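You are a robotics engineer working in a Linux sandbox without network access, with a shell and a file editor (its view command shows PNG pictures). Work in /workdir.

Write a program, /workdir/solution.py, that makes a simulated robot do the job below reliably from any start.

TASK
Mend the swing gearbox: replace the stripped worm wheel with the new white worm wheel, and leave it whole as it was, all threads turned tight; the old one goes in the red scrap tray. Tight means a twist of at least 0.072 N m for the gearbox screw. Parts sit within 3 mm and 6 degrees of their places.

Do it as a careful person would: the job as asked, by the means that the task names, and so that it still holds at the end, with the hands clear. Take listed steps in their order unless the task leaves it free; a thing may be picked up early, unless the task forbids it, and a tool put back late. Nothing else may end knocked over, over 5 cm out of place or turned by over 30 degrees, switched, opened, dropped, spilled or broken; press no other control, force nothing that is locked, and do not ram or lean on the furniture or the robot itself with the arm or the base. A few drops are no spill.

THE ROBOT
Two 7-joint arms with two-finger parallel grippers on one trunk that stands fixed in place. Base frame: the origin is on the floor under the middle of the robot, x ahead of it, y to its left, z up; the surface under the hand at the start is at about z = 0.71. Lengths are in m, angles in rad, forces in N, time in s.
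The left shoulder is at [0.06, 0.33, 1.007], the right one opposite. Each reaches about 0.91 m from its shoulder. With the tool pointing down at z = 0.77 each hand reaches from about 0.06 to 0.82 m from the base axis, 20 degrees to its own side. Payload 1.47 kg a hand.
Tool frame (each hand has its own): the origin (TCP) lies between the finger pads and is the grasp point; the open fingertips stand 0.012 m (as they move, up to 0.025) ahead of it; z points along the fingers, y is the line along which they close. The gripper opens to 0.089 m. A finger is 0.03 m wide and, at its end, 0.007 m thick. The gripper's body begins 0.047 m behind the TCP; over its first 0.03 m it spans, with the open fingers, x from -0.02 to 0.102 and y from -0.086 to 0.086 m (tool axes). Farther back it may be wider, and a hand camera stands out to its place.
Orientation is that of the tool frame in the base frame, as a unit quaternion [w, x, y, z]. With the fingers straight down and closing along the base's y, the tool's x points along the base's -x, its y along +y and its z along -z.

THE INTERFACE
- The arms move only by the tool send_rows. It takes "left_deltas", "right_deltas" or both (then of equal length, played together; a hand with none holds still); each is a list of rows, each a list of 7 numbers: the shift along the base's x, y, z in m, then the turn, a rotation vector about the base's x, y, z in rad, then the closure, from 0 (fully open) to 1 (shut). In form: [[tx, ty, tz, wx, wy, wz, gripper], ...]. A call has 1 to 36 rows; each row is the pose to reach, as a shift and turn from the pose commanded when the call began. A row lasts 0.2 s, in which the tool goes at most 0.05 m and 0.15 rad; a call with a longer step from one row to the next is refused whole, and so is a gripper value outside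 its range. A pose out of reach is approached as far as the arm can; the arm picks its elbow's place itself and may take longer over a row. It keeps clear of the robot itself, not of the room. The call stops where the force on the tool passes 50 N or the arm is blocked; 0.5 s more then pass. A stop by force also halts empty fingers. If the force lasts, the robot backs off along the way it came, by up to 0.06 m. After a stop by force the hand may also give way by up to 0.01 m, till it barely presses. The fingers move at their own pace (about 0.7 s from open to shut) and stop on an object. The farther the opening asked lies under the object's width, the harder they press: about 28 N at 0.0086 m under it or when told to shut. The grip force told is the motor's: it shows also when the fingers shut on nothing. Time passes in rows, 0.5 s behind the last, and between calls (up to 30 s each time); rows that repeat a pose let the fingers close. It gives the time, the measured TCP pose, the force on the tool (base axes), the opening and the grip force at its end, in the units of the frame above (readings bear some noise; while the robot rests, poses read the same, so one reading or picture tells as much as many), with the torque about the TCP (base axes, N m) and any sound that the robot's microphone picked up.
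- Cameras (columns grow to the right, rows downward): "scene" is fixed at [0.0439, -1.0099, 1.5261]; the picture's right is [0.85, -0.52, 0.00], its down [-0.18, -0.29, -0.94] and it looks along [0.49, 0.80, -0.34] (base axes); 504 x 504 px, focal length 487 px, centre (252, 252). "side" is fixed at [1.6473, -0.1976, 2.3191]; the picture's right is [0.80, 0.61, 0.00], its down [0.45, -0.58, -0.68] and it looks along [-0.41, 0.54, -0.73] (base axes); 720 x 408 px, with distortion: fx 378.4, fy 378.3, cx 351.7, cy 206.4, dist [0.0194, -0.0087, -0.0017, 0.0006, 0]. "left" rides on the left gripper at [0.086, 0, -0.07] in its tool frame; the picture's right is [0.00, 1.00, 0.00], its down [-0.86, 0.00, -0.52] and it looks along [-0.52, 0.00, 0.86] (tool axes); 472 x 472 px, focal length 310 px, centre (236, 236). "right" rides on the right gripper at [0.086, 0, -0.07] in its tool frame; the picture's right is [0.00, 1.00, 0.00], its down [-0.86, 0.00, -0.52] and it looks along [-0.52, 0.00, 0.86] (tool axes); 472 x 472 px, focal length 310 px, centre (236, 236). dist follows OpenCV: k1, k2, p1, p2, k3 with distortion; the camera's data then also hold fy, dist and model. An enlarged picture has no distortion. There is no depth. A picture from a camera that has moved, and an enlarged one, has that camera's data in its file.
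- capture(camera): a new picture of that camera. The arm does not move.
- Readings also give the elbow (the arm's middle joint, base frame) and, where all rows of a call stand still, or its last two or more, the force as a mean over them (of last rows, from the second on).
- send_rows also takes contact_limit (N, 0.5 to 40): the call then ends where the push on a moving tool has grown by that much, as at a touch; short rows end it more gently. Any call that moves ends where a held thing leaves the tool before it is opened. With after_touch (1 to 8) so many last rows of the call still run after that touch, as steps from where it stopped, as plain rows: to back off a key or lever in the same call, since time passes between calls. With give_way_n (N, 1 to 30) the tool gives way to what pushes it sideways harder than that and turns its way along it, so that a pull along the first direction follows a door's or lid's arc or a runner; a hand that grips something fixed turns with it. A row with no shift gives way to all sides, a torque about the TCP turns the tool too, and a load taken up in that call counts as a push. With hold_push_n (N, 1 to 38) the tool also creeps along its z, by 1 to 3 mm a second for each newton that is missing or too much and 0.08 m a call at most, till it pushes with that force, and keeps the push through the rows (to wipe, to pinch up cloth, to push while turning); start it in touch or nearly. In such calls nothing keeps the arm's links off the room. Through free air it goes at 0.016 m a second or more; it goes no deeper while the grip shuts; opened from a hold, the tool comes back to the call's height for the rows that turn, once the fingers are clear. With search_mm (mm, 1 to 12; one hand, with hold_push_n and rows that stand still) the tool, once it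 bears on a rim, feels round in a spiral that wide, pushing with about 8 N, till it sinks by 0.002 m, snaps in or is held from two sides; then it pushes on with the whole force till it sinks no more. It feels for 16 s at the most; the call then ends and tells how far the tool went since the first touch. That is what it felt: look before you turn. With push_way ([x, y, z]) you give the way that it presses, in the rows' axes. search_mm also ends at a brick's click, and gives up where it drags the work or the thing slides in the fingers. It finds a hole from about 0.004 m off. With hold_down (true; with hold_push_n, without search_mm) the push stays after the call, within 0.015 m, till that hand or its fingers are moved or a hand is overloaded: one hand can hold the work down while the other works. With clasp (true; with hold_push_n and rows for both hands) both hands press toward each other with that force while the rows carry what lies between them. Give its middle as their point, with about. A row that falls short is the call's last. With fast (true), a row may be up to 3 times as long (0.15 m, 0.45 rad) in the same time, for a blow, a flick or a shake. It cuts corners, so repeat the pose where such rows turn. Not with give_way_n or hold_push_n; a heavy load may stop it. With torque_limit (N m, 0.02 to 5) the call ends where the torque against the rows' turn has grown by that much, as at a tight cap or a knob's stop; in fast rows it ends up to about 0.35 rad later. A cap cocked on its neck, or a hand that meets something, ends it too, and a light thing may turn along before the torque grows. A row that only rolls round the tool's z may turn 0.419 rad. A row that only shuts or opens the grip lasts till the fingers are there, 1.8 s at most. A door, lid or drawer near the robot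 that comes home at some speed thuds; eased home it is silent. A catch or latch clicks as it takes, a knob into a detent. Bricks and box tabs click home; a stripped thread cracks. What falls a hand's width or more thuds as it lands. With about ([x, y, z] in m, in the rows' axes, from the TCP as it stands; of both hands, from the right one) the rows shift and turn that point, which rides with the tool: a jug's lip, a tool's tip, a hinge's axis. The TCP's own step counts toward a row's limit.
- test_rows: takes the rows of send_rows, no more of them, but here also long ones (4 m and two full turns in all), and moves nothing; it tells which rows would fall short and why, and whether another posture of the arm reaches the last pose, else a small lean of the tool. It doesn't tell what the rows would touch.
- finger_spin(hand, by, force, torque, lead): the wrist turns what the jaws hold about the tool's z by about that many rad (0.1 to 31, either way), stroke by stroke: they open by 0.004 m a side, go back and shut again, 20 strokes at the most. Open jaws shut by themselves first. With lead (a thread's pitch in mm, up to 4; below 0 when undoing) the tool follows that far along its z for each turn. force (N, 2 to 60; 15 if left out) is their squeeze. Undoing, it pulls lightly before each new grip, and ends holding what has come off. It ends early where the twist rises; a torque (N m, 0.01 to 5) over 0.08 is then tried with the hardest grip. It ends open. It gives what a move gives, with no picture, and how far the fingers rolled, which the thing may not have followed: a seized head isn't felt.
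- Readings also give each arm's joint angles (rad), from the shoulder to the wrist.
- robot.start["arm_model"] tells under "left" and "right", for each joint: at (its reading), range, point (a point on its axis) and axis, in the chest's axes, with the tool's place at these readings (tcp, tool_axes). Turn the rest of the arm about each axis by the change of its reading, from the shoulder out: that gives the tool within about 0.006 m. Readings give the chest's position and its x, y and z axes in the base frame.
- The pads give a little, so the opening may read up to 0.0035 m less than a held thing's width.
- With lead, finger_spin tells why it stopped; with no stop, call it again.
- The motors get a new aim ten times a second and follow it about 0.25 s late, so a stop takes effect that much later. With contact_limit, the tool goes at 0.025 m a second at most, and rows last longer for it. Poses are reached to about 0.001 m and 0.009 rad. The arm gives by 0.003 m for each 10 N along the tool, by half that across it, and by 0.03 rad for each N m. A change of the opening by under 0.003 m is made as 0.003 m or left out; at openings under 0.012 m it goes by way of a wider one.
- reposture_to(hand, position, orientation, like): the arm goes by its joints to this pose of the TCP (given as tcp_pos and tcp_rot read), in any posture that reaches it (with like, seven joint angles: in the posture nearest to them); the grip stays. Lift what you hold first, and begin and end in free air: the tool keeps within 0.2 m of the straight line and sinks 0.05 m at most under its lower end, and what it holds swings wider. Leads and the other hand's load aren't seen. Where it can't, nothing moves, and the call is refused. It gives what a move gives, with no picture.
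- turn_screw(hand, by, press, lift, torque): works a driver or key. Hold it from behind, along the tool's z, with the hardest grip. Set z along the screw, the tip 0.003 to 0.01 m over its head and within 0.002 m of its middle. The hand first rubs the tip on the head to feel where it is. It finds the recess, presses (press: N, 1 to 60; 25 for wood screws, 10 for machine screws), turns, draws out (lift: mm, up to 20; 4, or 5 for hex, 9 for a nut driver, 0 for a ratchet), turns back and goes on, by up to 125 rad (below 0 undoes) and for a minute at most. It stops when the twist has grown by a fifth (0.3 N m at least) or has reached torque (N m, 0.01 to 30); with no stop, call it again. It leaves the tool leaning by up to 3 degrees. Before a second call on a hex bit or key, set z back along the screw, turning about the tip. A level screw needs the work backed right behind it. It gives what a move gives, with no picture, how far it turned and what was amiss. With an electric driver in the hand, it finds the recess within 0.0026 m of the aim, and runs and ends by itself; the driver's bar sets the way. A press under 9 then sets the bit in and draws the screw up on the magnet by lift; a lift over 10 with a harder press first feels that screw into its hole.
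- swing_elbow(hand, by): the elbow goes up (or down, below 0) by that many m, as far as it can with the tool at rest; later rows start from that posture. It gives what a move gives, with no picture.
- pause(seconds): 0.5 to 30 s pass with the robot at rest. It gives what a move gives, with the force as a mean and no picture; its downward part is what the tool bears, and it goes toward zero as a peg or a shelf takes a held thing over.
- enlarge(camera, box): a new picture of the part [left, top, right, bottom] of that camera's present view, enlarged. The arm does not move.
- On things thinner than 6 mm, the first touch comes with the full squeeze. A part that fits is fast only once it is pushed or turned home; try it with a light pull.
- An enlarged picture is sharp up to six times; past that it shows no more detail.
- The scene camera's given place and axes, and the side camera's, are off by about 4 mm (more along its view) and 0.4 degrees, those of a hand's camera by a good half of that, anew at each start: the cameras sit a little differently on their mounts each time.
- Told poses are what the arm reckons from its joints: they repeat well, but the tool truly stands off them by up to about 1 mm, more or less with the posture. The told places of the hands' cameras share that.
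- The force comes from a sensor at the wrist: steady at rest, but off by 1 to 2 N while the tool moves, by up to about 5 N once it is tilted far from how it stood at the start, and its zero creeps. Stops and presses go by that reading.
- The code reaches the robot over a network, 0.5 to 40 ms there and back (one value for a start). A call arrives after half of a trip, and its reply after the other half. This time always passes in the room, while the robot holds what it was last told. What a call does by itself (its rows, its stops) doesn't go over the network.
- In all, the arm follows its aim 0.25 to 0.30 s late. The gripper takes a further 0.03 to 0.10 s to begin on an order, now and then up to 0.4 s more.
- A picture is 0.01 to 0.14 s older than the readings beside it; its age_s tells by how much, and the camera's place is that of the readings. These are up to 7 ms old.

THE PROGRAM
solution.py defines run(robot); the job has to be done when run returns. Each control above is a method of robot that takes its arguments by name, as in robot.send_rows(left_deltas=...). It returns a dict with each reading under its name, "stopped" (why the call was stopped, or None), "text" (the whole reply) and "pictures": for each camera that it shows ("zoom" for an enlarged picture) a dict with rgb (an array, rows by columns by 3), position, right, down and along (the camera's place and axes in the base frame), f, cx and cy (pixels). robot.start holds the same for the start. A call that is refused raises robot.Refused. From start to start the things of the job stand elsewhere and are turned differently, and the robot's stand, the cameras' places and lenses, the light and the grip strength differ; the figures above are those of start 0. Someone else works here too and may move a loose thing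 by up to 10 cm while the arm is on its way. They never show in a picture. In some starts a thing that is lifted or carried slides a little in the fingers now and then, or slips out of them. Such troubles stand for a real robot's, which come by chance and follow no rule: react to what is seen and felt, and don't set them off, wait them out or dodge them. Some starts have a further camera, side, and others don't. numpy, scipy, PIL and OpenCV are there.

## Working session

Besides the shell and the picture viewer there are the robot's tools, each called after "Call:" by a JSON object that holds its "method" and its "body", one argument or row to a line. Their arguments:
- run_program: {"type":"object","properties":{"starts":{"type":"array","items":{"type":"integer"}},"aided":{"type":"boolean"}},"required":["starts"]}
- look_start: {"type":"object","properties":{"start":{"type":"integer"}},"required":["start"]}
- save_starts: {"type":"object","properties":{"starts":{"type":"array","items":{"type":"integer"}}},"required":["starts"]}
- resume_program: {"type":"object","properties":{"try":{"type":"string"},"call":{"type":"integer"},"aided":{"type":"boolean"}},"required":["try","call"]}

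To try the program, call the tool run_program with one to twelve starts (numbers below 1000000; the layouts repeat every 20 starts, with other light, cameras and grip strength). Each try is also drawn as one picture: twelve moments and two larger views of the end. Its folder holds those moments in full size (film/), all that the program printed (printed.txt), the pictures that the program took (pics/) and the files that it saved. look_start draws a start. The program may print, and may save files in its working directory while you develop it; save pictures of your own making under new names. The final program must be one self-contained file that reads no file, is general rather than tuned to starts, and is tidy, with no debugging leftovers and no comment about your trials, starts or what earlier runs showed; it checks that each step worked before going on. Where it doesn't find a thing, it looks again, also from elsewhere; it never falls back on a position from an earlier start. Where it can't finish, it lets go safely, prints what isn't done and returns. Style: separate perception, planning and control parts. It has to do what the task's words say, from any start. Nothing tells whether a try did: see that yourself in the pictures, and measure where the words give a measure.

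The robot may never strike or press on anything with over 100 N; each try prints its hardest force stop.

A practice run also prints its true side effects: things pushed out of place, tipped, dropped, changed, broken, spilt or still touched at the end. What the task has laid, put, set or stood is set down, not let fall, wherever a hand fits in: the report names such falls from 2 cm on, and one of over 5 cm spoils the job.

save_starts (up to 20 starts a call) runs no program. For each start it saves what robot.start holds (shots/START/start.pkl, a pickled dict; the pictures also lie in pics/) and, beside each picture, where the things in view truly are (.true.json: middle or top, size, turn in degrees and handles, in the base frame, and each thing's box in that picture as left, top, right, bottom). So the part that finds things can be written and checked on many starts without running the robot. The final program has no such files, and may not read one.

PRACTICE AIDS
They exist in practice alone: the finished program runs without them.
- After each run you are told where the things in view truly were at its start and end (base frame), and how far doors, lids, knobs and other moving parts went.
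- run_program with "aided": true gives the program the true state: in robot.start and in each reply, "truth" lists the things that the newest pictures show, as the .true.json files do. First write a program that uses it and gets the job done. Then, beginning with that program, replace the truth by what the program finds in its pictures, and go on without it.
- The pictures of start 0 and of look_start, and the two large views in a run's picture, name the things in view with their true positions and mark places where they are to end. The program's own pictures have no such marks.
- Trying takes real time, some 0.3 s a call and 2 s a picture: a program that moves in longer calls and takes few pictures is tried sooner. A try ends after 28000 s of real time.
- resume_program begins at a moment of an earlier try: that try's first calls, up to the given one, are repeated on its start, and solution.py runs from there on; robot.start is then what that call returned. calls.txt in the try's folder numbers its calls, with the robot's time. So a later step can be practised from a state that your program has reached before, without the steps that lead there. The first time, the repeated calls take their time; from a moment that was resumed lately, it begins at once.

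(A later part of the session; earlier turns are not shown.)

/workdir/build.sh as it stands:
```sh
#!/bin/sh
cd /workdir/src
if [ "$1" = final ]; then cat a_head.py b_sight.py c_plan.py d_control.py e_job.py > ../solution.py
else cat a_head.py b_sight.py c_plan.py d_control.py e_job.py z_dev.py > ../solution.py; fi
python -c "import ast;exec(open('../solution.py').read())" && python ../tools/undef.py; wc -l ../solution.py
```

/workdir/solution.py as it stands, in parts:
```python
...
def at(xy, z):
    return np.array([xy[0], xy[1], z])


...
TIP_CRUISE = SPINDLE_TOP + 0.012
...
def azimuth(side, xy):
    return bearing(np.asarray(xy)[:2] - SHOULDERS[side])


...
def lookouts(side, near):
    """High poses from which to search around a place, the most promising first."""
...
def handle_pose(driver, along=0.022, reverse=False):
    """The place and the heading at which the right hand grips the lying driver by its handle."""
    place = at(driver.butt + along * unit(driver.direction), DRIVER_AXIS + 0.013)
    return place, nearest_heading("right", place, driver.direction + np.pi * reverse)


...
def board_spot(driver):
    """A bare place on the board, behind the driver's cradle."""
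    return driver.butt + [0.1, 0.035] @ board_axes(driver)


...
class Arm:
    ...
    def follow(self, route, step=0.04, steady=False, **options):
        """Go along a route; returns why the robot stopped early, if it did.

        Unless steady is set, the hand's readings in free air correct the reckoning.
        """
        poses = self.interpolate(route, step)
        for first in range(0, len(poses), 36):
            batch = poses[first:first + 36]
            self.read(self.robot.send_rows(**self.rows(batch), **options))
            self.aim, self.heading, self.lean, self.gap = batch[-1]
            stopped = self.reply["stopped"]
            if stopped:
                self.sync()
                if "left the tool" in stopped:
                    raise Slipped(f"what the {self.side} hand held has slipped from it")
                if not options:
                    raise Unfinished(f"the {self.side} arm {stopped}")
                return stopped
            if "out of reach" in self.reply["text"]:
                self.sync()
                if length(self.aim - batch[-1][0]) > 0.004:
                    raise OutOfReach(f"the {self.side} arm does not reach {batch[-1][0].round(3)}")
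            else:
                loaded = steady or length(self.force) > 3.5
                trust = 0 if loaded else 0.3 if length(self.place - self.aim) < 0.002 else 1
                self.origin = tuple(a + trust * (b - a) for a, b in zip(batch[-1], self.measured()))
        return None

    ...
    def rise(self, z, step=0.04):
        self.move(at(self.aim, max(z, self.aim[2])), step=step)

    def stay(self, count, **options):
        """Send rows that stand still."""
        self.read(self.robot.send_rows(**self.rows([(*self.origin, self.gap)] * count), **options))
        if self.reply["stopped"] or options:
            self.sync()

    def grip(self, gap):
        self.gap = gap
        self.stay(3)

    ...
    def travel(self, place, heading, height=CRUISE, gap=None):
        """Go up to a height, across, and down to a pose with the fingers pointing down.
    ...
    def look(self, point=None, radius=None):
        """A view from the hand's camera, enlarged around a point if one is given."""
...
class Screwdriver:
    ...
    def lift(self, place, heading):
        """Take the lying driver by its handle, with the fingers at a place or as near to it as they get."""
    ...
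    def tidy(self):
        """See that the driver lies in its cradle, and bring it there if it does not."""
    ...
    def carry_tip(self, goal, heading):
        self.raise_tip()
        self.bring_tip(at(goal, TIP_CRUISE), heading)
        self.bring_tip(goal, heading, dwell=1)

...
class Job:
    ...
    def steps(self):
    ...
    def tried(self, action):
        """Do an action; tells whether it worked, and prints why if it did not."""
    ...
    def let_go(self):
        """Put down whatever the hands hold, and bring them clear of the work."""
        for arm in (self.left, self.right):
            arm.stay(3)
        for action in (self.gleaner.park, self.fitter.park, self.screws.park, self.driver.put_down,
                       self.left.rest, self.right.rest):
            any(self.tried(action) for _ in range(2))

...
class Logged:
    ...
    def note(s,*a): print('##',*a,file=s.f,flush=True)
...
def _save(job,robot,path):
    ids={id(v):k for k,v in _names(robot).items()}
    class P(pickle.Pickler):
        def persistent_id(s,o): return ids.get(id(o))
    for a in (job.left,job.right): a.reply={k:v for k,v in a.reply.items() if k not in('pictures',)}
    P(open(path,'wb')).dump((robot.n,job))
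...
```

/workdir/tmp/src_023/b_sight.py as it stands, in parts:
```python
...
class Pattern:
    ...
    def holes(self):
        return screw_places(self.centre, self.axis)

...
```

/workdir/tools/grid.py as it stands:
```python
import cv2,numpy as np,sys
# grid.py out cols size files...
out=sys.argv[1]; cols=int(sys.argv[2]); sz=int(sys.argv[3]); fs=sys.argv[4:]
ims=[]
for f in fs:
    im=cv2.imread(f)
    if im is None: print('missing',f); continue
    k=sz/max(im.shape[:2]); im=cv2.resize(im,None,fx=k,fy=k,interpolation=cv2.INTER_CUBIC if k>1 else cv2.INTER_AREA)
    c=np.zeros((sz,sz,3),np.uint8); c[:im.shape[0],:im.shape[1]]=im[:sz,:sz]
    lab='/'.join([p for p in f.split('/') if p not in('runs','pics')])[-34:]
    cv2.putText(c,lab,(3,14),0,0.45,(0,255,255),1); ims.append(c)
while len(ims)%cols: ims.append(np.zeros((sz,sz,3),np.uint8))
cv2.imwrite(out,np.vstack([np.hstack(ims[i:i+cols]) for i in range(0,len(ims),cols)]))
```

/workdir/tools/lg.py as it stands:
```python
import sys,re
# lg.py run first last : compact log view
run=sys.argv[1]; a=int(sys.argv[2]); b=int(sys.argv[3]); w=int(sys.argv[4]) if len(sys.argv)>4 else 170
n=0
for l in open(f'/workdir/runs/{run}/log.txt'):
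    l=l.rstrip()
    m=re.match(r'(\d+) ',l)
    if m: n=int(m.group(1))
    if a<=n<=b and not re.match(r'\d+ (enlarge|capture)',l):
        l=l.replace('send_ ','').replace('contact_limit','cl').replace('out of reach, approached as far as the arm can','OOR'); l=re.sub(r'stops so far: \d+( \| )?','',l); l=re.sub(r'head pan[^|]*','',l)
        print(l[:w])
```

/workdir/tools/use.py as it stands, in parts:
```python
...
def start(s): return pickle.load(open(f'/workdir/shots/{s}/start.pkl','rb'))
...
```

Call:
{"method": "run_program", "body": {
  "starts": [1008],
  "aided": true
}}

```text
start 1008: the program ran to its end; ended at 492 s after 220 calls; force stops 0; side effects: none; picture: runs/044_start1008/film.png
truly, at the start (base frame, m): pedestal fan motor middle [0.462, -0.046, 0.766], turned -42.0 degrees; white worm wheel middle [0.529, -0.261, 0.736], turned 18.0 degrees; black gearbox cover middle [0.499, -0.08, 0.788], turned -42.0 degrees; gearbox screw middle [0.456, -0.083, 0.773], turned -42.0 degrees; gearbox screw middle [0.501, -0.123, 0.773], turned -42.0 degrees; gearbox screw middle [0.542, -0.077, 0.773], turned -42.0 degrees; cream pull knob middle [0.499, -0.08, 0.823], turned -42.0 degrees; gear scrap top [0.515, 0.133, 0.714], turned -90.0 degrees; blue screwdriver middle [0.464, -0.298, 0.733], turned -89.0 degrees; red scrap tray middle [0.515, 0.133, 0.722], turned -90.0 degrees; gear board middle [0.512, -0.296, 0.721], turned -89.0 degrees; gearbox leaflet middle [0.706, -0.048, 0.844], turned -90.0 degrees
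truly, at the end (base frame, m): pedestal fan motor middle [0.462, -0.047, 0.766], turned -42.0 degrees; white worm wheel middle [0.301, 0.065, 0.728], turned 18.0 degrees; black gearbox cover middle [0.499, -0.08, 0.788], turned -43.0 degrees; gearbox screw middle [0.557, -0.313, 0.725], turned -131.0 degrees; gearbox screw middle [0.558, -0.345, 0.725], turned -130.0 degrees; gearbox screw middle [0.559, -0.377, 0.726], turned -111.0 degrees; cream pull knob middle [0.392, 0.128, 0.723], turned -41.0 degrees; gear scrap top [0.515, 0.133, 0.714], turned -90.0 degrees; blue screwdriver middle [0.464, -0.298, 0.733], turned -89.0 degrees; gear board middle [0.512, -0.296, 0.721], turned -89.0 degrees; copper wire middle [0.63, 0.383, 0.718]; wire spool middle [0.35, 0.844, 0.785], turned -90.0 degrees
truly, parts that move: red side cutters handle turns from 0 (shut) to 38 (open) degrees: -0 at the start, -0 to -0 on the way, -0 at the end
The gearbox is mended.
calls 220 cpu 11
```

```bash
cd /workdir && sed -n 135,185p runs/043_start1008/calls.txt | tr '\n' ';' | sed 's/ s / /g; s/send_rows/sr/g'; cat > tmp/probe.py <<'E'
import cv2
def run(robot):
    print(' | '.join(l for l in robot.start['text'].split('\n') if not l.startswith(('left','chest'))))
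    d=robot.capture(camera='right'); cv2.imwrite('a.png',d['pictures']['right']['rgb'][:,:,::-1])
    print([(t['centre'],t['tilt']) for t in d['truth'] if t['name']=='gearbox screw'])
    d=robot.enlarge(camera='right',box=[176,220,296,340]); cv2.imwrite('b.png',d['pictures']['zoom']['rgb'][:,:,::-1])
E
cp tmp/probe.py solution.py
```

```text
135 289.3 sr;136 295.5 sr;137 296.9 sr;138 297.6 sr;139 299.0 sr;140 300.7 sr;141 301.9 sr;142 304.7 sr;143 307.5 reposture_to;144 310.4 sr;145 310.5 enlarge;146 312.8 sr;147 315.1 sr;148 317.4 sr;149 318.2 sr;150 323.8 sr;151 324.6 sr;152 325.3 sr;153 331.5 sr;154 332.3 sr;155 333.1 sr;156 333.8 sr;157 334.6 sr;158 335.4 sr;159 336.2 sr;160 341.9 sr;161 342.0 enlarge;162 344.3 sr;163 349.2 sr;164 352.7 sr;165 353.9 sr;166 355.1 sr;167 355.9 sr;168 356.6 sr;169 357.4 reposture_to;170 358.8 sr;171 360.9 sr;172 363.1 reposture_to;173 367.8 sr;174 367.9 enlarge;175 372.2 sr;176 372.2 enlarge;177 374.9 sr;178 375.0 enlarge;179 377.1 sr;180 377.1 enlarge;181 380.3 sr;182 380.3 enlarge;183 385.7 sr;184 385.7 capture;185 386.0 enlarge;
```

Call:
{"method": "resume_program", "body": {
  "try": "043_start1008",
  "call": 163,
  "aided": true
}}

```text
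start 1008: the program ran to its end; ended at 349 s after 2 calls; force stops 0; side effects: gear screw2 is still touched; picture: runs/045_start1008/film.png
truly, at the start (base frame, m): pedestal fan motor middle [0.462, -0.046, 0.766], turned -42.0 degrees; white worm wheel middle [0.529, -0.261, 0.736], turned 18.0 degrees; black gearbox cover middle [0.499, -0.08, 0.788], turned -42.0 degrees; gearbox screw middle [0.456, -0.083, 0.773], turned -42.0 degrees; gearbox screw middle [0.501, -0.123, 0.773], turned -42.0 degrees; gearbox screw middle [0.542, -0.077, 0.773], turned -42.0 degrees; cream pull knob middle [0.499, -0.08, 0.823], turned -42.0 degrees; gear scrap top [0.515, 0.133, 0.714], turned -90.0 degrees; blue screwdriver middle [0.464, -0.298, 0.733], turned -89.0 degrees; red scrap tray middle [0.515, 0.133, 0.722], turned -90.0 degrees; gear board middle [0.512, -0.296, 0.721], turned -89.0 degrees; gearbox leaflet middle [0.706, -0.048, 0.844], turned -90.0 degrees
truly, at the end (base frame, m): pedestal fan motor middle [0.462, -0.047, 0.766], turned -42.0 degrees; white worm wheel middle [0.305, 0.067, 0.728], turned 16.0 degrees; black gearbox cover middle [0.499, -0.08, 0.788], turned -42.0 degrees; gearbox screw middle [0.557, -0.314, 0.725], turned -129.0 degrees; gearbox screw middle [0.558, -0.353, 0.746], turned -128.0 degrees; gearbox screw middle [0.542, -0.077, 0.773], turned -42.0 degrees; cream pull knob middle [0.392, 0.128, 0.723], turned -42.0 degrees; gear scrap top [0.515, 0.133, 0.714], turned -90.0 degrees; gear board middle [0.512, -0.296, 0.721], turned -89.0 degrees; blue screwdriver middle [0.464, -0.298, 0.733], turned -89.0 degrees; gearbox leaflet middle [0.706, -0.048, 0.844], turned -90.0 degrees; copper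 wire middle [0.63, 0.383, 0.718]; wire spool middle [0.35, 0.844, 0.785], turned -90.0 degrees
truly, parts that move: red side cutters handle turns from 0 (shut) to 38 (open) degrees: -0 at the start, -0 to -0 on the way, -0 at the end
time_s: 349.2 | right_tcp_pos: [0.5584, -0.3532, 0.7733] | right_tcp_rot: [0.001, 0.714, -0.7, -0.001] | right_ft_force: [0.1, -0.1, 0.4] | right_torque: [0.02, 0.01, -0.02] | right_opening: 0.0089 | right_grip_force: 27.8 | right_joint angles: [-0.086, 0.403, 0.038, 2.126, -0.028, 0.616, 1.525] | right_elbow: [0.223, -0.3419, 1.2562] | right joints allow a turn about the tool's z of: [2.269, -5.236] | head pan, tilt: [-0.113, 0.988]
[([0.557, -0.314, 0.725], 0), ([0.558, -0.353, 0.746], 0), ([0.542, -0.077, 0.773], 0)]
```

Call:
{"method": "resume_program", "body": {
  "try": "043_start1008",
  "call": 164,
  "aided": true
}}

```text
start 1008: the program ran to its end; ended at 352 s after 2 calls; force stops 0; side effects: gear screw2 is still touched; picture: runs/046_start1008/film.png
truly, at the start (base frame, m): pedestal fan motor middle [0.462, -0.046, 0.766], turned -42.0 degrees; white worm wheel middle [0.529, -0.261, 0.736], turned 18.0 degrees; black gearbox cover middle [0.499, -0.08, 0.788], turned -42.0 degrees; gearbox screw middle [0.456, -0.083, 0.773], turned -42.0 degrees; gearbox screw middle [0.501, -0.123, 0.773], turned -42.0 degrees; gearbox screw middle [0.542, -0.077, 0.773], turned -42.0 degrees; cream pull knob middle [0.499, -0.08, 0.823], turned -42.0 degrees; gear scrap top [0.515, 0.133, 0.714], turned -90.0 degrees; blue screwdriver middle [0.464, -0.298, 0.733], turned -89.0 degrees; red scrap tray middle [0.515, 0.133, 0.722], turned -90.0 degrees; gear board middle [0.512, -0.296, 0.721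], turned -89.0 degrees; gearbox leaflet middle [0.706, -0.048, 0.844], turned -90.0 degrees
truly, at the end (base frame, m): pedestal fan motor middle [0.462, -0.047, 0.766], turned -42.0 degrees; white worm wheel middle [0.305, 0.067, 0.728], turned 16.0 degrees; black gearbox cover middle [0.499, -0.08, 0.788], turned -42.0 degrees; gearbox screw middle [0.557, -0.314, 0.725], turned -129.0 degrees; gearbox screw middle [0.559, -0.353, 0.733], turned -128.0 degrees; gear scrap top [0.515, 0.133, 0.714], turned -90.0 degrees; gear board middle [0.512, -0.296, 0.721], turned -89.0 degrees; blue screwdriver middle [0.464, -0.298, 0.733], turned -89.0 degrees; gearbox leaflet middle [0.706, -0.048, 0.844], turned -90.0 degrees; wire spool middle [0.35, 0.844, 0.785], turned -90.0 degrees
time_s: 352.1 | right_tcp_pos: [0.5588, -0.3532, 0.7594] | right_tcp_rot: [0.0, 0.714, -0.7, -0.001] | right_ft_force: [0.1, -0.1, 0.6] | right_torque: [0.02, 0.0, -0.01] | right_opening: 0.0089 | right_grip_force: 27.8 | right_joint angles: [-0.082, 0.436, 0.035, 2.126, -0.028, 0.583, 1.527] | right_elbow: [0.231, -0.3419, 1.2502] | right joints allow a turn about the tool's z of: [2.269, -5.236] | head pan, tilt: [-0.113, 0.988] | stopped in row 12 (right hand): the force on the tool changed by as much as was asked; the commanded pose now lies on the row's line, as far along as the tool got
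[([0.557, -0.314, 0.725], 0), ([0.559, -0.353, 0.733], 0)]
```

View /workdir/runs/043_start1008/film.png

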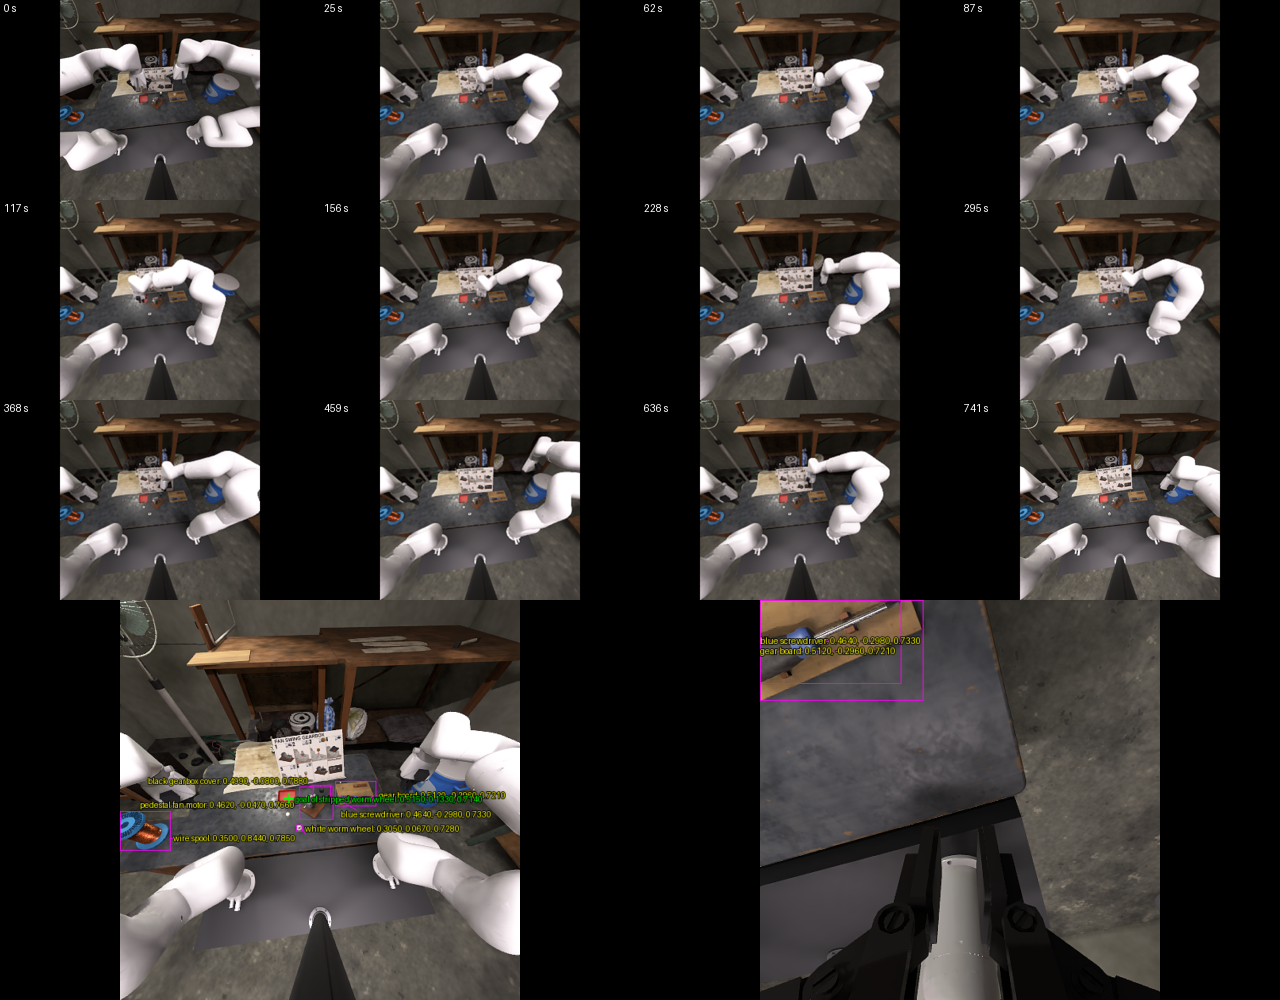

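```bash
cd /workdir && sed -n 183,345p runs/043_start1008/calls.txt | tr '\n' ';' | sed 's/ s / /g; s/send_rows/sr/g; s/[0-9]* [0-9.]* enlarge;/e/g; s/reposture_to/R/g'
```

```text
183 385.7 sr;184 385.7 capture;eeeeeeee193 393.6 sr;e195 396.9 sr;e197 401.9 sr;e199 405.1 sr;e201 408.4 sr;202 408.5 capture;eeeeeeee211 416.9 sr;212 417.0 capture;eeeeeeee221 425.8 sr;222 425.8 capture;eeeeeeee231 434.1 sr;e233 437.5 sr;e235 441.9 sr;e237 445.1 sr;e239 449.8 sr;e241 453.2 sr;e243 459.2 sr;244 459.2 capture;eeeeeeee253 469.2 sr;e255 472.4 sr;e257 476.8 sr;e259 480.0 sr;e261 484.9 sr;262 484.9 capture;eeeeeeee271 493.7 sr;e273 496.9 sr;e275 501.6 sr;e277 504.8 sr;e279 507.4 sr;280 508.6 sr;281 509.4 sr;282 510.1 sr;283 510.9 R;284 511.7 sr;285 514.2 sr;286 516.8 R;287 521.5 sr;e289 525.9 sr;e291 528.7 sr;e293 530.9 sr;e295 534.1 sr;e297 539.5 sr;298 539.5 capture;eeeeeeee307 548.1 sr;e309 551.3 sr;e311 555.1 sr;e313 558.3 sr;e315 563.3 sr;e317 566.5 sr;e319 570.6 sr;320 570.6 capture;eeeeeeee329 579.4 sr;e331 582.6 sr;e333 586.8 sr;334 592.4 sr;335 595.0 sr;336 595.8 sr;337 597.0 sr;338 598.2 sr;339 599.4 sr;340 600.1 sr;341 600.9 sr;342 601.7 R;343 603.2 sr;344 606.2 sr;345 608.9 R;
```

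```bash
cd /workdir && cat > tmp/x10.py <<'E'
def experiment(job,robot):
    attempt=lambda f: any(job.tried(f) or job.let_go() for _ in range(4))
    job.run(job.steps()[:3]); d=job.driver; arm=job.right
    rng=np.random.default_rng(int(1e5*robot.start['right_tcp_pos'][0]))
    def where():
        t=robot.known['blue screwdriver']; return (t['centre'],t['yaw'],t['tilt'])
    for kind in rng.permutation([0,0,1,2]):
        if kind==1:
            d.tidy(); d.lift(*handle_pose(job.scout.driver)); goal=d.neck+[0.02,-0.19,-0.05]
            arm.travel(arm.aim+rng.random()*(goal-arm.aim),-np.pi/2); arm.grip(0.038)
        else:
            if not attempt(d.fetch): return True
            if kind==0:
                a,b=board_spot(job.scout.cradle),job.scout.gearbox.holes[rng.integers(3)]
                d.carry_tip(at(a+rng.random()*(b-a),TIP_CRUISE),azimuth('right',b)+1.4)
            arm.grip(0.038)
        arm.stay(6); arm.rise(1.03); arm.grip(0); job.let_go(); n=robot.n
        for place,heading in list(lookouts('right',job.scout.cradle.butt))[:1]: arm.travel(place,heading); arm.look()
        w=where(); _save(job,robot,f'state{100+robot.n}.pkl'); robot.note('STEP',100+robot.n,'after call',robot.n)
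        ok=attempt(d.tidy); print('kind',kind,w,'OK' if ok else 'LOST',n,robot.n)
        if not ok: return True
    return True
E
./build.sh && cat tmp/x10.py >> solution.py
```

```text
undefined [] unused ['persistent_id', 'persistent_load']
2351 ../solution.py
```

Call:
{"method": "run_program", "body": {
  "starts": [220,221,223,228,231,232,233,237],
  "aided": true
}}

```text
start 220: the program ran to its end; ended at 518 s after 298 calls; force stops 0; side effects: none; picture: runs/047_start220/film.png
truly, at the start (base frame, m): pedestal fan motor middle [0.497, -0.101, 0.766], turned -88.0 degrees; white worm wheel middle [0.536, -0.286, 0.736], turned 135.0 degrees; black gearbox cover middle [0.498, -0.151, 0.788], turned -88.0 degrees; gearbox screw middle [0.466, -0.122, 0.773], turned -88.0 degrees; gearbox screw middle [0.468, -0.182, 0.773], turned -88.0 degrees; gearbox screw middle [0.53, -0.18, 0.773], turned -88.0 degrees; cream pull knob middle [0.498, -0.151, 0.823], turned -88.0 degrees; gear scrap top [0.509, 0.087, 0.714], turned -80.0 degrees; red scrap tray middle [0.509, 0.087, 0.722], turned -80.0 degrees; blue screwdriver middle [0.467, -0.34, 0.733], turned -90.0 degrees; gear board middle [0.515, -0.34, 0.721], turned -90.0 degrees; gearbox leaflet middle [0.706, -0.098, 0.844], turned -90.0 degrees; copper wire middle [0.63, 0.333, 0.718]
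truly, at the end (base frame, m): pedestal fan motor middle [0.497, -0.101, 0.766], turned -88.0 degrees; white worm wheel middle [0.299, 0.014, 0.728], turned 134.0 degrees; black gearbox cover middle [0.498, -0.151, 0.788], turned -88.0 degrees; cream pull knob middle [0.374, 0.02, 0.723], turned -88.0 degrees; gear scrap top [0.509, 0.087, 0.714], turned -80.0 degrees; blue screwdriver middle [0.43, -0.252, 0.724], turned -50.0 degrees; gear board middle [0.517, -0.341, 0.721], turned -91.0 degrees; wire spool middle [0.35, 0.794, 0.785], turned -90.0 degrees
truly, parts that move: red side cutters handle turns from 0 (shut) to 38 (open) degrees: -0 at the start, -0 to -0 on the way, -0 at the end
The gearbox is mended.
call 157 experiment>tidy>lift>grip>stay: the screwdriver does not lie in its cradle
call 201 experiment>tidy>lift>grip>stay: the screwdriver does not lie in its cradle
call 244 experiment>tidy>lift>grip>stay: the screwdriver does not lie in its cradle
call 288 experiment>tidy>lift>grip>stay: the screwdriver does not lie in its cradle
kind 0 ([0.429, -0.255, 0.723], -45.0, 119) LOST 118 298
calls 298 cpu 8

start 221: the program ran to its end; ended at 866 s after 473 calls; force stops 0; side effects: none; picture: runs/047_start221/film.png
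truly, at the start (base frame, m): pedestal fan motor middle [0.665, 0.045, 0.766], turned -90.0 degrees; white worm wheel middle [0.717, -0.14, 0.736], turned 73.0 degrees; black gearbox cover middle [0.665, -0.005, 0.788], turned -90.0 degrees; gearbox screw middle [0.634, 0.025, 0.773], turned -90.0 degrees; gearbox screw middle [0.634, -0.035, 0.773], turned -90.0 degrees; gearbox screw middle [0.696, -0.035, 0.773], turned -90.0 degrees; cream pull knob middle [0.665, -0.005, 0.823], turned -90.0 degrees; gear scrap top [0.676, 0.24, 0.714], turned -76.0 degrees; blue screwdriver middle [0.612, -0.187, 0.733], turned -88.0 degrees; gear board middle [0.66, -0.186, 0.721], turned -88.0 degrees; red scrap tray middle [0.676, 0.24, 0.722], turned -76.0 degrees
truly, at the end (base frame, m): pedestal fan motor middle [0.665, 0.045, 0.766], turned -90.0 degrees; white worm wheel middle [0.455, -0.088, 0.728], turned 79.0 degrees; black gearbox cover middle [0.665, -0.005, 0.788], turned -90.0 degrees; cream pull knob middle [0.458, -0.014, 0.723], turned -90.0 degrees; gear scrap top [0.676, 0.24, 0.714], turned -76.0 degrees; blue screwdriver middle [0.528, -0.269, 0.722], turned -90.0 degrees
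truly, parts that move: red side cutters handle turns from 0 (shut) to 38 (open) degrees: -0 at the start, -0 to -0 on the way, -0 at the end
The gearbox is mended.
kind 2 ([0.614, -0.19, 0.733], -88.0, 0) OK 147 152
kind 0 ([0.574, -0.107, 0.728], -37.0, 32) OK 190 211
kind 0 ([0.659, -0.234, 0.733], 102.0, 22) OK 249 273
call 337 experiment>tidy>lift>grip>stay: the screwdriver does not lie in its cradle
call 379 experiment>tidy>lift>grip>stay: the screwdriver does not lie in its cradle
call 421 experiment>tidy>lift>grip>stay: the screwdriver does not lie in its cradle
call 463 experiment>tidy>lift>grip>stay: the screwdriver does not lie in its cradle
kind 1 ([0.527, -0.27, 0.722], -85.0, 101) LOST 294 473
calls 473 cpu 11

start 223: the program ran to its end; ended at 360 s after 218 calls; force stops 0; side effects: none; picture: runs/047_start223/film.png
truly, at the start (base frame, m): pedestal fan motor middle [0.458, -0.098, 0.766], turned -83.0 degrees; white worm wheel middle [0.616, -0.312, 0.736], turned 158.0 degrees; black gearbox cover middle [0.464, -0.148, 0.788], turned -83.0 degrees; gearbox screw middle [0.43, -0.122, 0.773], turned -83.0 degrees; gearbox screw middle [0.437, -0.181, 0.773], turned -83.0 degrees; gearbox screw middle [0.499, -0.174, 0.773], turned -83.0 degrees; cream pull knob middle [0.464, -0.148, 0.823], turned -83.0 degrees; gear scrap top [0.612, 0.05, 0.714], turned -91.0 degrees; red scrap tray middle [0.612, 0.05, 0.722], turned -91.0 degrees; blue screwdriver middle [0.564, -0.341, 0.733], turned -90.0 degrees; gear board middle [0.612, -0.342, 0.721], turned -90.0 degrees; gearbox leaflet middle [0.806, -0.098, 0.844], turned -90.0 degrees
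truly, at the end (base frame, m): pedestal fan motor middle [0.458, -0.098, 0.766], turned -83.0 degrees; white worm wheel middle [0.492, 0.092, 0.728], turned 157.0 degrees; black gearbox cover middle [0.464, -0.148, 0.788], turned -83.0 degrees; cream pull knob middle [0.367, -0.338, 0.723], turned -83.0 degrees; gear scrap top [0.612, 0.05, 0.714], turned -91.0 degrees; gear board middle [0.612, -0.343, 0.721], turned -90.0 degrees; wire spool middle [0.45, 0.794, 0.785], turned -90.0 degrees
The gearbox is mended.
call 88 experiment>fetch>hand_to_left>travel: what the right hand held has slipped from it
call 163 experiment>tidy>lift>travel: something is in the way of the right hand
call 178 experiment>tidy>lift>travel: something is in the way of the right hand
call 193 experiment>tidy>lift>travel: something is in the way of the right hand
call 208 experiment>tidy>lift>travel: something is in the way of the right hand
kind 0 ([0.565, -0.135, 0.718], -64.0, 157) LOST 153 218
calls 218 cpu 6

start 228: the program ran to its end; ended at 604 s after 338 calls; force stops 0; side effects: none; picture: runs/047_start228/film.png
truly, at the start (base frame, m): pedestal fan motor middle [0.462, -0.046, 0.766], turned -42.0 degrees; white worm wheel middle [0.529, -0.261, 0.736], turned 18.0 degrees; black gearbox cover middle [0.499, -0.08, 0.788], turned -42.0 degrees; gearbox screw middle [0.456, -0.083, 0.773], turned -42.0 degrees; gearbox screw middle [0.501, -0.123, 0.773], turned -42.0 degrees; gearbox screw middle [0.542, -0.077, 0.773], turned -42.0 degrees; cream pull knob middle [0.499, -0.08, 0.823], turned -42.0 degrees; gear scrap top [0.515, 0.133, 0.714], turned -90.0 degrees; red scrap tray middle [0.515, 0.133, 0.722], turned -90.0 degrees; blue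 screwdriver middle [0.464, -0.298, 0.733], turned -89.0 degrees; gear board middle [0.512, -0.296, 0.721], turned -89.0 degrees; gearbox leaflet middle [0.706, -0.048, 0.844], turned -90.0 degrees; copper wire middle [0.63, 0.383, 0.718]
truly, at the end (base frame, m): pedestal fan motor middle [0.462, -0.047, 0.766], turned -42.0 degrees; white worm wheel middle [0.299, 0.057, 0.728], turned 18.0 degrees; black gearbox cover middle [0.499, -0.08, 0.788], turned -42.0 degrees; gearbox screw middle [0.456, -0.083, 0.773], turned -42.0 degrees; gearbox screw middle [0.501, -0.123, 0.773], turned -42.0 degrees; cream pull knob middle [0.409, 0.13, 0.723], turned -42.0 degrees; gear scrap top [0.515, 0.133, 0.714], turned -90.0 degrees; blue screwdriver middle [0.463, -0.294, 0.726], turned -90.0 degrees; gear board middle [0.511, -0.298, 0.721], turned -89.0 degrees; gearbox leaflet middle [0.744, -0.043, 0.844], turned -87.0 degrees; red scrap tray middle [0.515, 0.133, 0.722], turned -90.0 degrees; motor nest middle [0.45, -0.19, 0.44], turned -90.0 degrees; wire spool middle [0.35, 0.844, 0.785], turned -90.0 degrees
truly, parts that move: red side cutters handle turns from 0 (shut) to 38 (open) degrees: -0 at the start, -0 to -0 on the way, 0 at the end
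The gearbox is mended.
kind 0 ([0.475, -0.246, 0.733], 27.0, 65) OK 117 138
kind 1 ([0.508, -0.366, 0.734], -80.0, 43) OK 159 183
kind 2 ([0.511, -0.168, 0.718], 180.0, 173) OK 218 240
call 325 experiment>tidy>lay>rise: the screwdriver does not lie in its cradle
kind 0 ([0.607, -0.073, 0.718], -91.0, 157) OK 278 338
calls 338 cpu 8

start 231: the program ran to its end; ended at 527 s after 299 calls; force stops 0; side effects: none; picture: runs/047_start231/film.png
truly, at the start (base frame, m): pedestal fan motor middle [0.432, -0.104, 0.766], turned -136.0 degrees; white worm wheel middle [0.582, -0.362, 0.737], turned -90.0 degrees; black gearbox cover middle [0.396, -0.138, 0.788], turned -136.0 degrees; gearbox screw middle [0.396, -0.095, 0.773], turned -136.0 degrees; cream pull knob middle [0.396, -0.138, 0.823], turned -136.0 degrees; gear scrap top [0.514, 0.107, 0.714], turned -83.0 degrees; red scrap tray middle [0.514, 0.107, 0.722], turned -83.0 degrees; blue screwdriver middle [0.467, -0.34, 0.733], turned -90.0 degrees; gear board middle [0.515, -0.34, 0.721], turned -90.0 degrees; gearbox leaflet middle [0.706, -0.098, 0.844], turned -90.0 degrees; copper wire middle [0.63, 0.333, 0.718]
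truly, at the end (base frame, m): pedestal fan motor middle [0.431, -0.102, 0.766], turned -135.0 degrees; white worm wheel middle [0.308, 0.141, 0.728], turned -114.0 degrees; black gearbox cover middle [0.396, -0.137, 0.788], turned -135.0 degrees; cream pull knob middle [0.39, 0.135, 0.723], turned -121.0 degrees; gear scrap top [0.514, 0.107, 0.714], turned -83.0 degrees; gear board middle [0.515, -0.34, 0.721], turned -90.0 degrees; blue screwdriver middle [0.471, -0.223, 0.724], turned -112.0 degrees; wire spool middle [0.35, 0.794, 0.785], turned -90.0 degrees; copper wire middle [0.63, 0.333, 0.718]
truly, parts that move: red side cutters handle turns from 0 (shut) to 38 (open) degrees: -0 at the start, -0 to -0 on the way, -0 at the end
The gearbox is mended.
call 157 experiment>tidy>lift>grip>stay: the screwdriver does not lie in its cradle
call 201 experiment>tidy>lift>grip>stay: the screwdriver does not lie in its cradle
call 245 experiment>tidy>lift>grip>stay: the screwdriver does not lie in its cradle
call 289 experiment>tidy>lift>grip>stay: the screwdriver does not lie in its cradle
kind 0 ([0.477, -0.222, 0.724], -112.0, 101) LOST 118 299
calls 299 cpu 7

start 232: the program ran to its end; ended at 612 s after 348 calls; force stops 0; side effects: none; picture: runs/047_start232/film.png
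truly, at the start (base frame, m): pedestal fan motor middle [0.61, -0.054, 0.766], turned -92.0 degrees; white worm wheel middle [0.667, -0.273, 0.736], turned 34.0 degrees; black gearbox cover middle [0.608, -0.104, 0.788], turned -93.0 degrees; gearbox screw middle [0.578, -0.073, 0.773], turned -92.0 degrees; gearbox screw middle [0.575, -0.133, 0.773], turned -92.0 degrees; cream pull knob middle [0.608, -0.104, 0.823], turned -92.0 degrees; gear scrap top [0.622, 0.143, 0.714], turned -85.0 degrees; blue screwdriver middle [0.562, -0.295, 0.733], turned -90.0 degrees; red scrap tray middle [0.622, 0.143, 0.722], turned -85.0 degrees; gear board middle [0.61, -0.296, 0.721], turned -90.0 degrees
truly, at the end (base frame, m): pedestal fan motor middle [0.61, -0.054, 0.766], turned -92.0 degrees; white worm wheel middle [0.502, 0.085, 0.728], turned 35.0 degrees; black gearbox cover middle [0.608, -0.104, 0.788], turned -92.0 degrees; cream pull knob middle [0.412, -0.174, 0.723], turned -92.0 degrees; gear scrap top [0.586, 0.138, 0.714], turned -91.0 degrees; blue screwdriver middle [0.547, -0.297, 0.73], turned -89.0 degrees; gear board middle [0.6, -0.295, 0.721], turned -87.0 degrees
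truly, parts that move: red side cutters handle turns from 0 (shut) to 38 (open) degrees: -0 at the start, -0 to -0 on the way, -0 at the end; orange side cutters handle turns from 0 (shut) to 38 (open) degrees: 0 at the start, 0 to 0 on the way, 0 at the end
The gearbox is mended.
call 173 experiment>tidy>lay>travel: what the right hand held has slipped from it
call 246 experiment>tidy>lift>grip>stay: the screwdriver does not lie in its cradle
call 292 experiment>tidy>lift>grip>stay: the screwdriver does not lie in its cradle
call 338 experiment>tidy>lift>grip>stay: the screwdriver does not lie in its cradle
kind 0 ([0.691, -0.263, 0.728], 152.0, 31) LOST 117 348
calls 348 cpu 8

start 233: the program ran to its end; ended at 623 s after 357 calls; force stops 0; side effects: none; picture: runs/047_start233/film.png
truly, at the start (base frame, m): pedestal fan motor middle [0.446, 0.047, 0.766], turned -75.0 degrees; white worm wheel middle [0.572, -0.187, 0.737], turned -165.0 degrees; black gearbox cover middle [0.459, -0.002, 0.788], turned -75.0 degrees; gearbox screw middle [0.421, 0.019, 0.773], turned -75.0 degrees; gearbox screw middle [0.437, -0.038, 0.773], turned -75.0 degrees; gearbox screw middle [0.497, -0.023, 0.773], turned -75.0 degrees; cream pull knob middle [0.459, -0.002, 0.823], turned -75.0 degrees; gear scrap top [0.515, 0.23, 0.714], turned -90.0 degrees; red scrap tray middle [0.515, 0.23, 0.722], turned -90.0 degrees; blue screwdriver middle [0.467, -0.19, 0.733], turned -90.0 degrees; copper wire middle [0.63, 0.483, 0.718]; gear board middle [0.515, -0.19, 0.721], turned -90.0 degrees; gearbox leaflet middle [0.706, 0.052, 0.844], turned -90.0 degrees
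truly, at the end (base frame, m): pedestal fan motor middle [0.446, 0.047, 0.766], turned -75.0 degrees; white worm wheel middle [0.308, -0.143, 0.728], turned -159.0 degrees; black gearbox cover middle [0.459, -0.002, 0.788], turned -75.0 degrees; cream pull knob middle [0.295, 0.124, 0.723], turned -74.0 degrees; gear scrap top [0.515, 0.23, 0.714], turned -90.0 degrees; red scrap tray middle [0.515, 0.23, 0.722], turned -90.0 degrees; gear board middle [0.515, -0.191, 0.721], turned -90.0 degrees; copper wire middle [0.63, 0.483, 0.718]
truly, parts that move: red side cutters handle turns from 0 (shut) to 38 (open) degrees: -0 at the start, -0 to -0 on the way, -0 at the end
The gearbox is mended.
kind 1 ([0.453, -0.224, 0.733], -101.0, 22) OK 104 135
call 214 experiment>tidy>lift>grip>stay: the screwdriver does not lie in its cradle
call 258 experiment>tidy>lift>grip>stay: the screwdriver does not lie in its cradle
call 302 experiment>tidy>lift>grip>stay: the screwdriver does not lie in its cradle
call 347 experiment>tidy>lift>grip>stay: the screwdriver does not lie in its cradle
kind 0 ([0.534, -0.042, 0.724], -116.0, 101) LOST 173 357
calls 357 cpu 8

start 237: the program ran to its end; ended at 633 s after 340 calls; force stops 0; side effects: none; picture: runs/047_start237/film.png
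truly, at the start (base frame, m): pedestal fan motor middle [0.395, 0.012, 0.766], turned -73.0 degrees; white worm wheel middle [0.595, -0.282, 0.736], turned 104.0 degrees; black gearbox cover middle [0.41, -0.036, 0.788], turned -73.0 degrees; gearbox screw middle [0.371, -0.016, 0.773], turned -73.0 degrees; gearbox screw middle [0.389, -0.074, 0.773], turned -73.0 degrees; gearbox screw middle [0.448, -0.055, 0.773], turned -73.0 degrees; cream pull knob middle [0.41, -0.036, 0.823], turned -73.0 degrees; gear scrap top [0.568, 0.102, 0.714], turned -83.0 degrees; blue screwdriver middle [0.517, -0.29, 0.733], turned -90.0 degrees; gear board middle [0.565, -0.29, 0.721], turned -90.0 degrees; red scrap tray middle [0.568, 0.102, 0.722], turned -83.0 degrees; gearbox leaflet middle [0.756, -0.048, 0.844], turned -90.0 degrees
truly, at the end (base frame, m): pedestal fan motor middle [0.395, 0.012, 0.766], turned -73.0 degrees; white worm wheel middle [0.544, -0.013, 0.728], turned 104.0 degrees; black gearbox cover middle [0.41, -0.036, 0.788], turned -73.0 degrees; gearbox screw middle [0.389, -0.074, 0.773], turned -73.0 degrees; cream pull knob middle [0.448, 0.186, 0.723], turned -72.0 degrees; gear scrap top [0.568, 0.102, 0.714], turned -83.0 degrees; blue screwdriver middle [0.517, -0.285, 0.726], turned -90.0 degrees; gear board middle [0.566, -0.291, 0.721], turned -90.0 degrees; gearbox leaflet middle [0.756, -0.048, 0.844], turned -90.0 degrees; red scrap tray middle [0.568, 0.102, 0.722], turned -83.0 degrees
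The gearbox is mended.
kind 0 ([0.405, -0.271, 0.725], 36.0, 65) OK 118 142
kind 1 ([0.45, -0.34, 0.725], -78.0, 22) OK 163 186
call 196 experiment>fetch>hand_to_left: what the right hand held has slipped from it
kind 0 ([0.399, -0.235, 0.725], 65.0, 0) OK 260 283
kind 2 ([0.473, -0.215, 0.718], 79.0, 173) OK 318 340
calls 340 cpu 8
```

```bash
cd /workdir; for a in "220 120 140" "221 296 316" "231 120 138" "233 175 195"; do echo "== $a"; python3 tools/lg.py 047_start$a 170 | grep -v "^>>" | grep "find_driver\|cl=4\|n=3\|truth blue" | cut -c1-140 | head -12; done; python3 tools/grid.py tmp/g.png 3 470 runs/047_start220/p158.png runs/047_start221/p338.png runs/047_start223/p164.png runs/047_start231/p158.png runs/047_start232/p247.png runs/047_start233/p215.png
```

```text
== 220 120 140
## truth blue screwdriver [0.429, -0.255, 0.723] -45.0 119
## find_driver Driver(butt=([ 0.354 , -0.1856]), direction=-0.7329342194038139)
## find_driver Driver(butt=([ 0.3565, -0.1858]), direction=-0.7221517499761758)
127 220 r 0.3725 -0.2007 0.8795 h-0.722 F 0.4 -0.4 -0.5 Tz 0.01 o 0.0524 J 0.2 0.1 1.03 n=3
128 224 r 0.3732 -0.2005 0.7884 h-0.722 F 0.3 -0.5 0.1 Tz 0.01 o 0.0524 J 0.1 0.0 1.09 n=3 cl=8
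129 229 r 0.3732 -0.2002 0.7331 h-0.722 F 0.3 -0.3 -0.2 Tz 0.0 o 0.0524 J 0.1 -0.1 1.21 n=14 cl=4
130 230 r 0.3731 -0.2002 0.7352 h-0.724 F -2.1 -1.1 5.6 Tz 0.0 o 0.0308 J 0.1 -0.1 1.2 n=3
131 232 r 0.3731 -0.2002 0.7352 h-0.724 F 0.1 0.1 -0.5 Tz 0.0 o 0.0517 J 0.1 -0.1 1.2 n=3
## find_driver Driver(butt=([ 0.3562, -0.1854]), direction=-0.7185547039140506)
136 241 r 0.4085 -0.2314 0.7879 h-0.715 F 0.0 0.2 -0.2 Tz 0.02 o 0.0517 J 0.1 -0.0 0.99 n=3 cl=8
137 246 r 0.4085 -0.2309 0.7328 h-0.715 F 0.2 0.2 0.9 Tz -0.01 o 0.0517 J 0.1 -0.1 1.07 n=14 cl=4 stopped in row 14 (right hand): touch
139 248 r 0.4083 -0.2316 0.7354 h-0.715 F 0.3 0.0 -0.4 Tz 0.01 o 0.0296 J 0.1 -0.1 1.06 n=3
== 221 296 316
## truth blue screwdriver [0.527, -0.27, 0.722] -85.0 101
## find_driver None
## find_driver Driver(butt=([ 0.5309, -0.2668]), direction=1.716520559282655)
## find_driver Driver(butt=([ 0.5162, -0.1675]), direction=-1.417354910832211)
## find_driver Driver(butt=([ 0.5159, -0.1698]), direction=-1.4163424169146768)
308 558 r 0.5192 -0.1911 0.8801 h-1.415 F 0.0 -1.0 0.2 Tz 0.01 o 0.0519 J 0.5 0.0 1.68 n=3
309 562 r 0.5197 -0.1914 0.7881 h-1.415 F 0.0 -1.2 0.0 Tz 0.02 o 0.0519 J 0.5 0.1 1.62 n=3 cl=8
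310 567 r 0.5195 -0.1917 0.7328 h-1.415 F -0.2 -0.8 0.8 Tz 0.01 o 0.0519 J 0.5 0.2 1.59 n=14 cl=4 stopped in row 14 (right hand): touch
312 569 r 0.5194 -0.1918 0.736 h-1.415 F -0.3 -0.8 0.5 Tz -0.01 o 0.0295 J 0.5 0.2 1.59 n=3
313 571 r 0.5195 -0.1918 0.736 h-1.415 F -0.3 -0.7 0.2 Tz 0.0 o 0.0517 J 0.5 0.2 1.59 n=3
## find_driver Driver(butt=([ 0.5157, -0.1697]), direction=-1.4110695218632505)
== 231 120 138
## truth blue screwdriver [0.477, -0.222, 0.724] -112.0 101
## find_driver Driver(butt=([ 0.514, -0.125]), direction=-1.8836809697153856)
## find_driver Driver(butt=([ 0.5135, -0.1258]), direction=-1.8973407407349232)
128 236 r 0.507 -0.1477 0.7891 h1.247 F 1.1 -1.5 1.6 Tz 0.03 o 0.0519 J 0.3 -0.1 -0.81 n=3 cl=8
129 237 r 0.5072 -0.1487 0.7673 h1.244 F 2.3 -3.1 -0.5 Tz 0.03 o 0.0517 J 0.3 -0.1 -0.8 n=14 cl=4 stopped in row 1 (right hand): touch
131 240 r 0.5065 -0.1468 0.7716 h1.247 F 0.2 -0.2 0.4 Tz 0.01 o 0.0 J 0.3 -0.1 -0.79 n=3
132 241 r 0.5077 -0.148 0.7719 h1.243 F 2.5 -2.7 -0.4 Tz 0.02 o 0.0512 J 0.3 -0.1 -0.79 n=3
## find_driver Driver(butt=([ 0.5136, -0.1256]), direction=-1.897290655093438)
136 245 r 0.4917 -0.1913 0.8806 h1.244 F -0.2 0.0 0.1 Tz 0.01 o 0.0517 J 0.2 -0.0 -0.92 n=3
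137 250 r 0.4908 -0.1924 0.7878 h1.244 F 0.1 -0.3 0.3 Tz 0.0 o 0.0517 J 0.2 -0.1 -0.89 n=3 cl=8
138 254 r 0.4909 -0.1919 0.7323 h1.244 F 0.4 0.0 0.5 Tz 0.01 o 0.0517 J 0.2 -0.1 -0.87 n=14 cl=4
== 233 175 195
## truth blue screwdriver [0.534, -0.042, 0.724] -116.0 101
## find_driver None
## find_driver Driver(butt=([0.5744, 0.0504]), direction=-2.002569266403505)
## find_driver Driver(butt=([0.5771, 0.0509]), direction=-1.9710160589925234)
185 323 r 0.5683 0.0303 0.7883 h1.172 F -0.2 -0.1 0.1 Tz 0.0 o 0.0524 J 0.5 -0.1 -0.48 n=3 cl=8
186 328 r 0.5688 0.0307 0.7323 h1.172 F 0.0 -0.2 -0.3 Tz -0.01 o 0.0524 J 0.5 -0.1 -0.47 n=14 cl=4
187 329 r 0.5692 0.0315 0.7351 h1.172 F -1.0 0.1 3.2 Tz -0.02 o 0.0296 J 0.5 -0.1 -0.47 n=3
188 330 r 0.5686 0.0308 0.7326 h1.172 F 0.0 -0.6 0.6 Tz 0.01 o 0.0516 J 0.5 -0.1 -0.47 n=3
## find_driver Driver(butt=([0.5771, 0.0508]), direction=-1.9711032203332939)
192 335 r 0.5498 -0.0131 0.8796 h1.172 F -0.2 -0.2 -0.5 Tz 0.0 o 0.0516 J 0.4 -0.1 -0.53 n=3
193 339 r 0.5501 -0.0138 0.7879 h1.172 F -0.2 -0.3 -0.3 Tz -0.01 o 0.0516 J 0.4 -0.1 -0.51 n=3 cl=8
194 342 r 0.55 -0.0136 0.7465 h1.172 F -0.6 -0.2 0.6 Tz 0.0 o 0.0516 J 0.5 -0.1 -0.52 n=14 cl=4 stopped in row 8 (right hand): touch
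```

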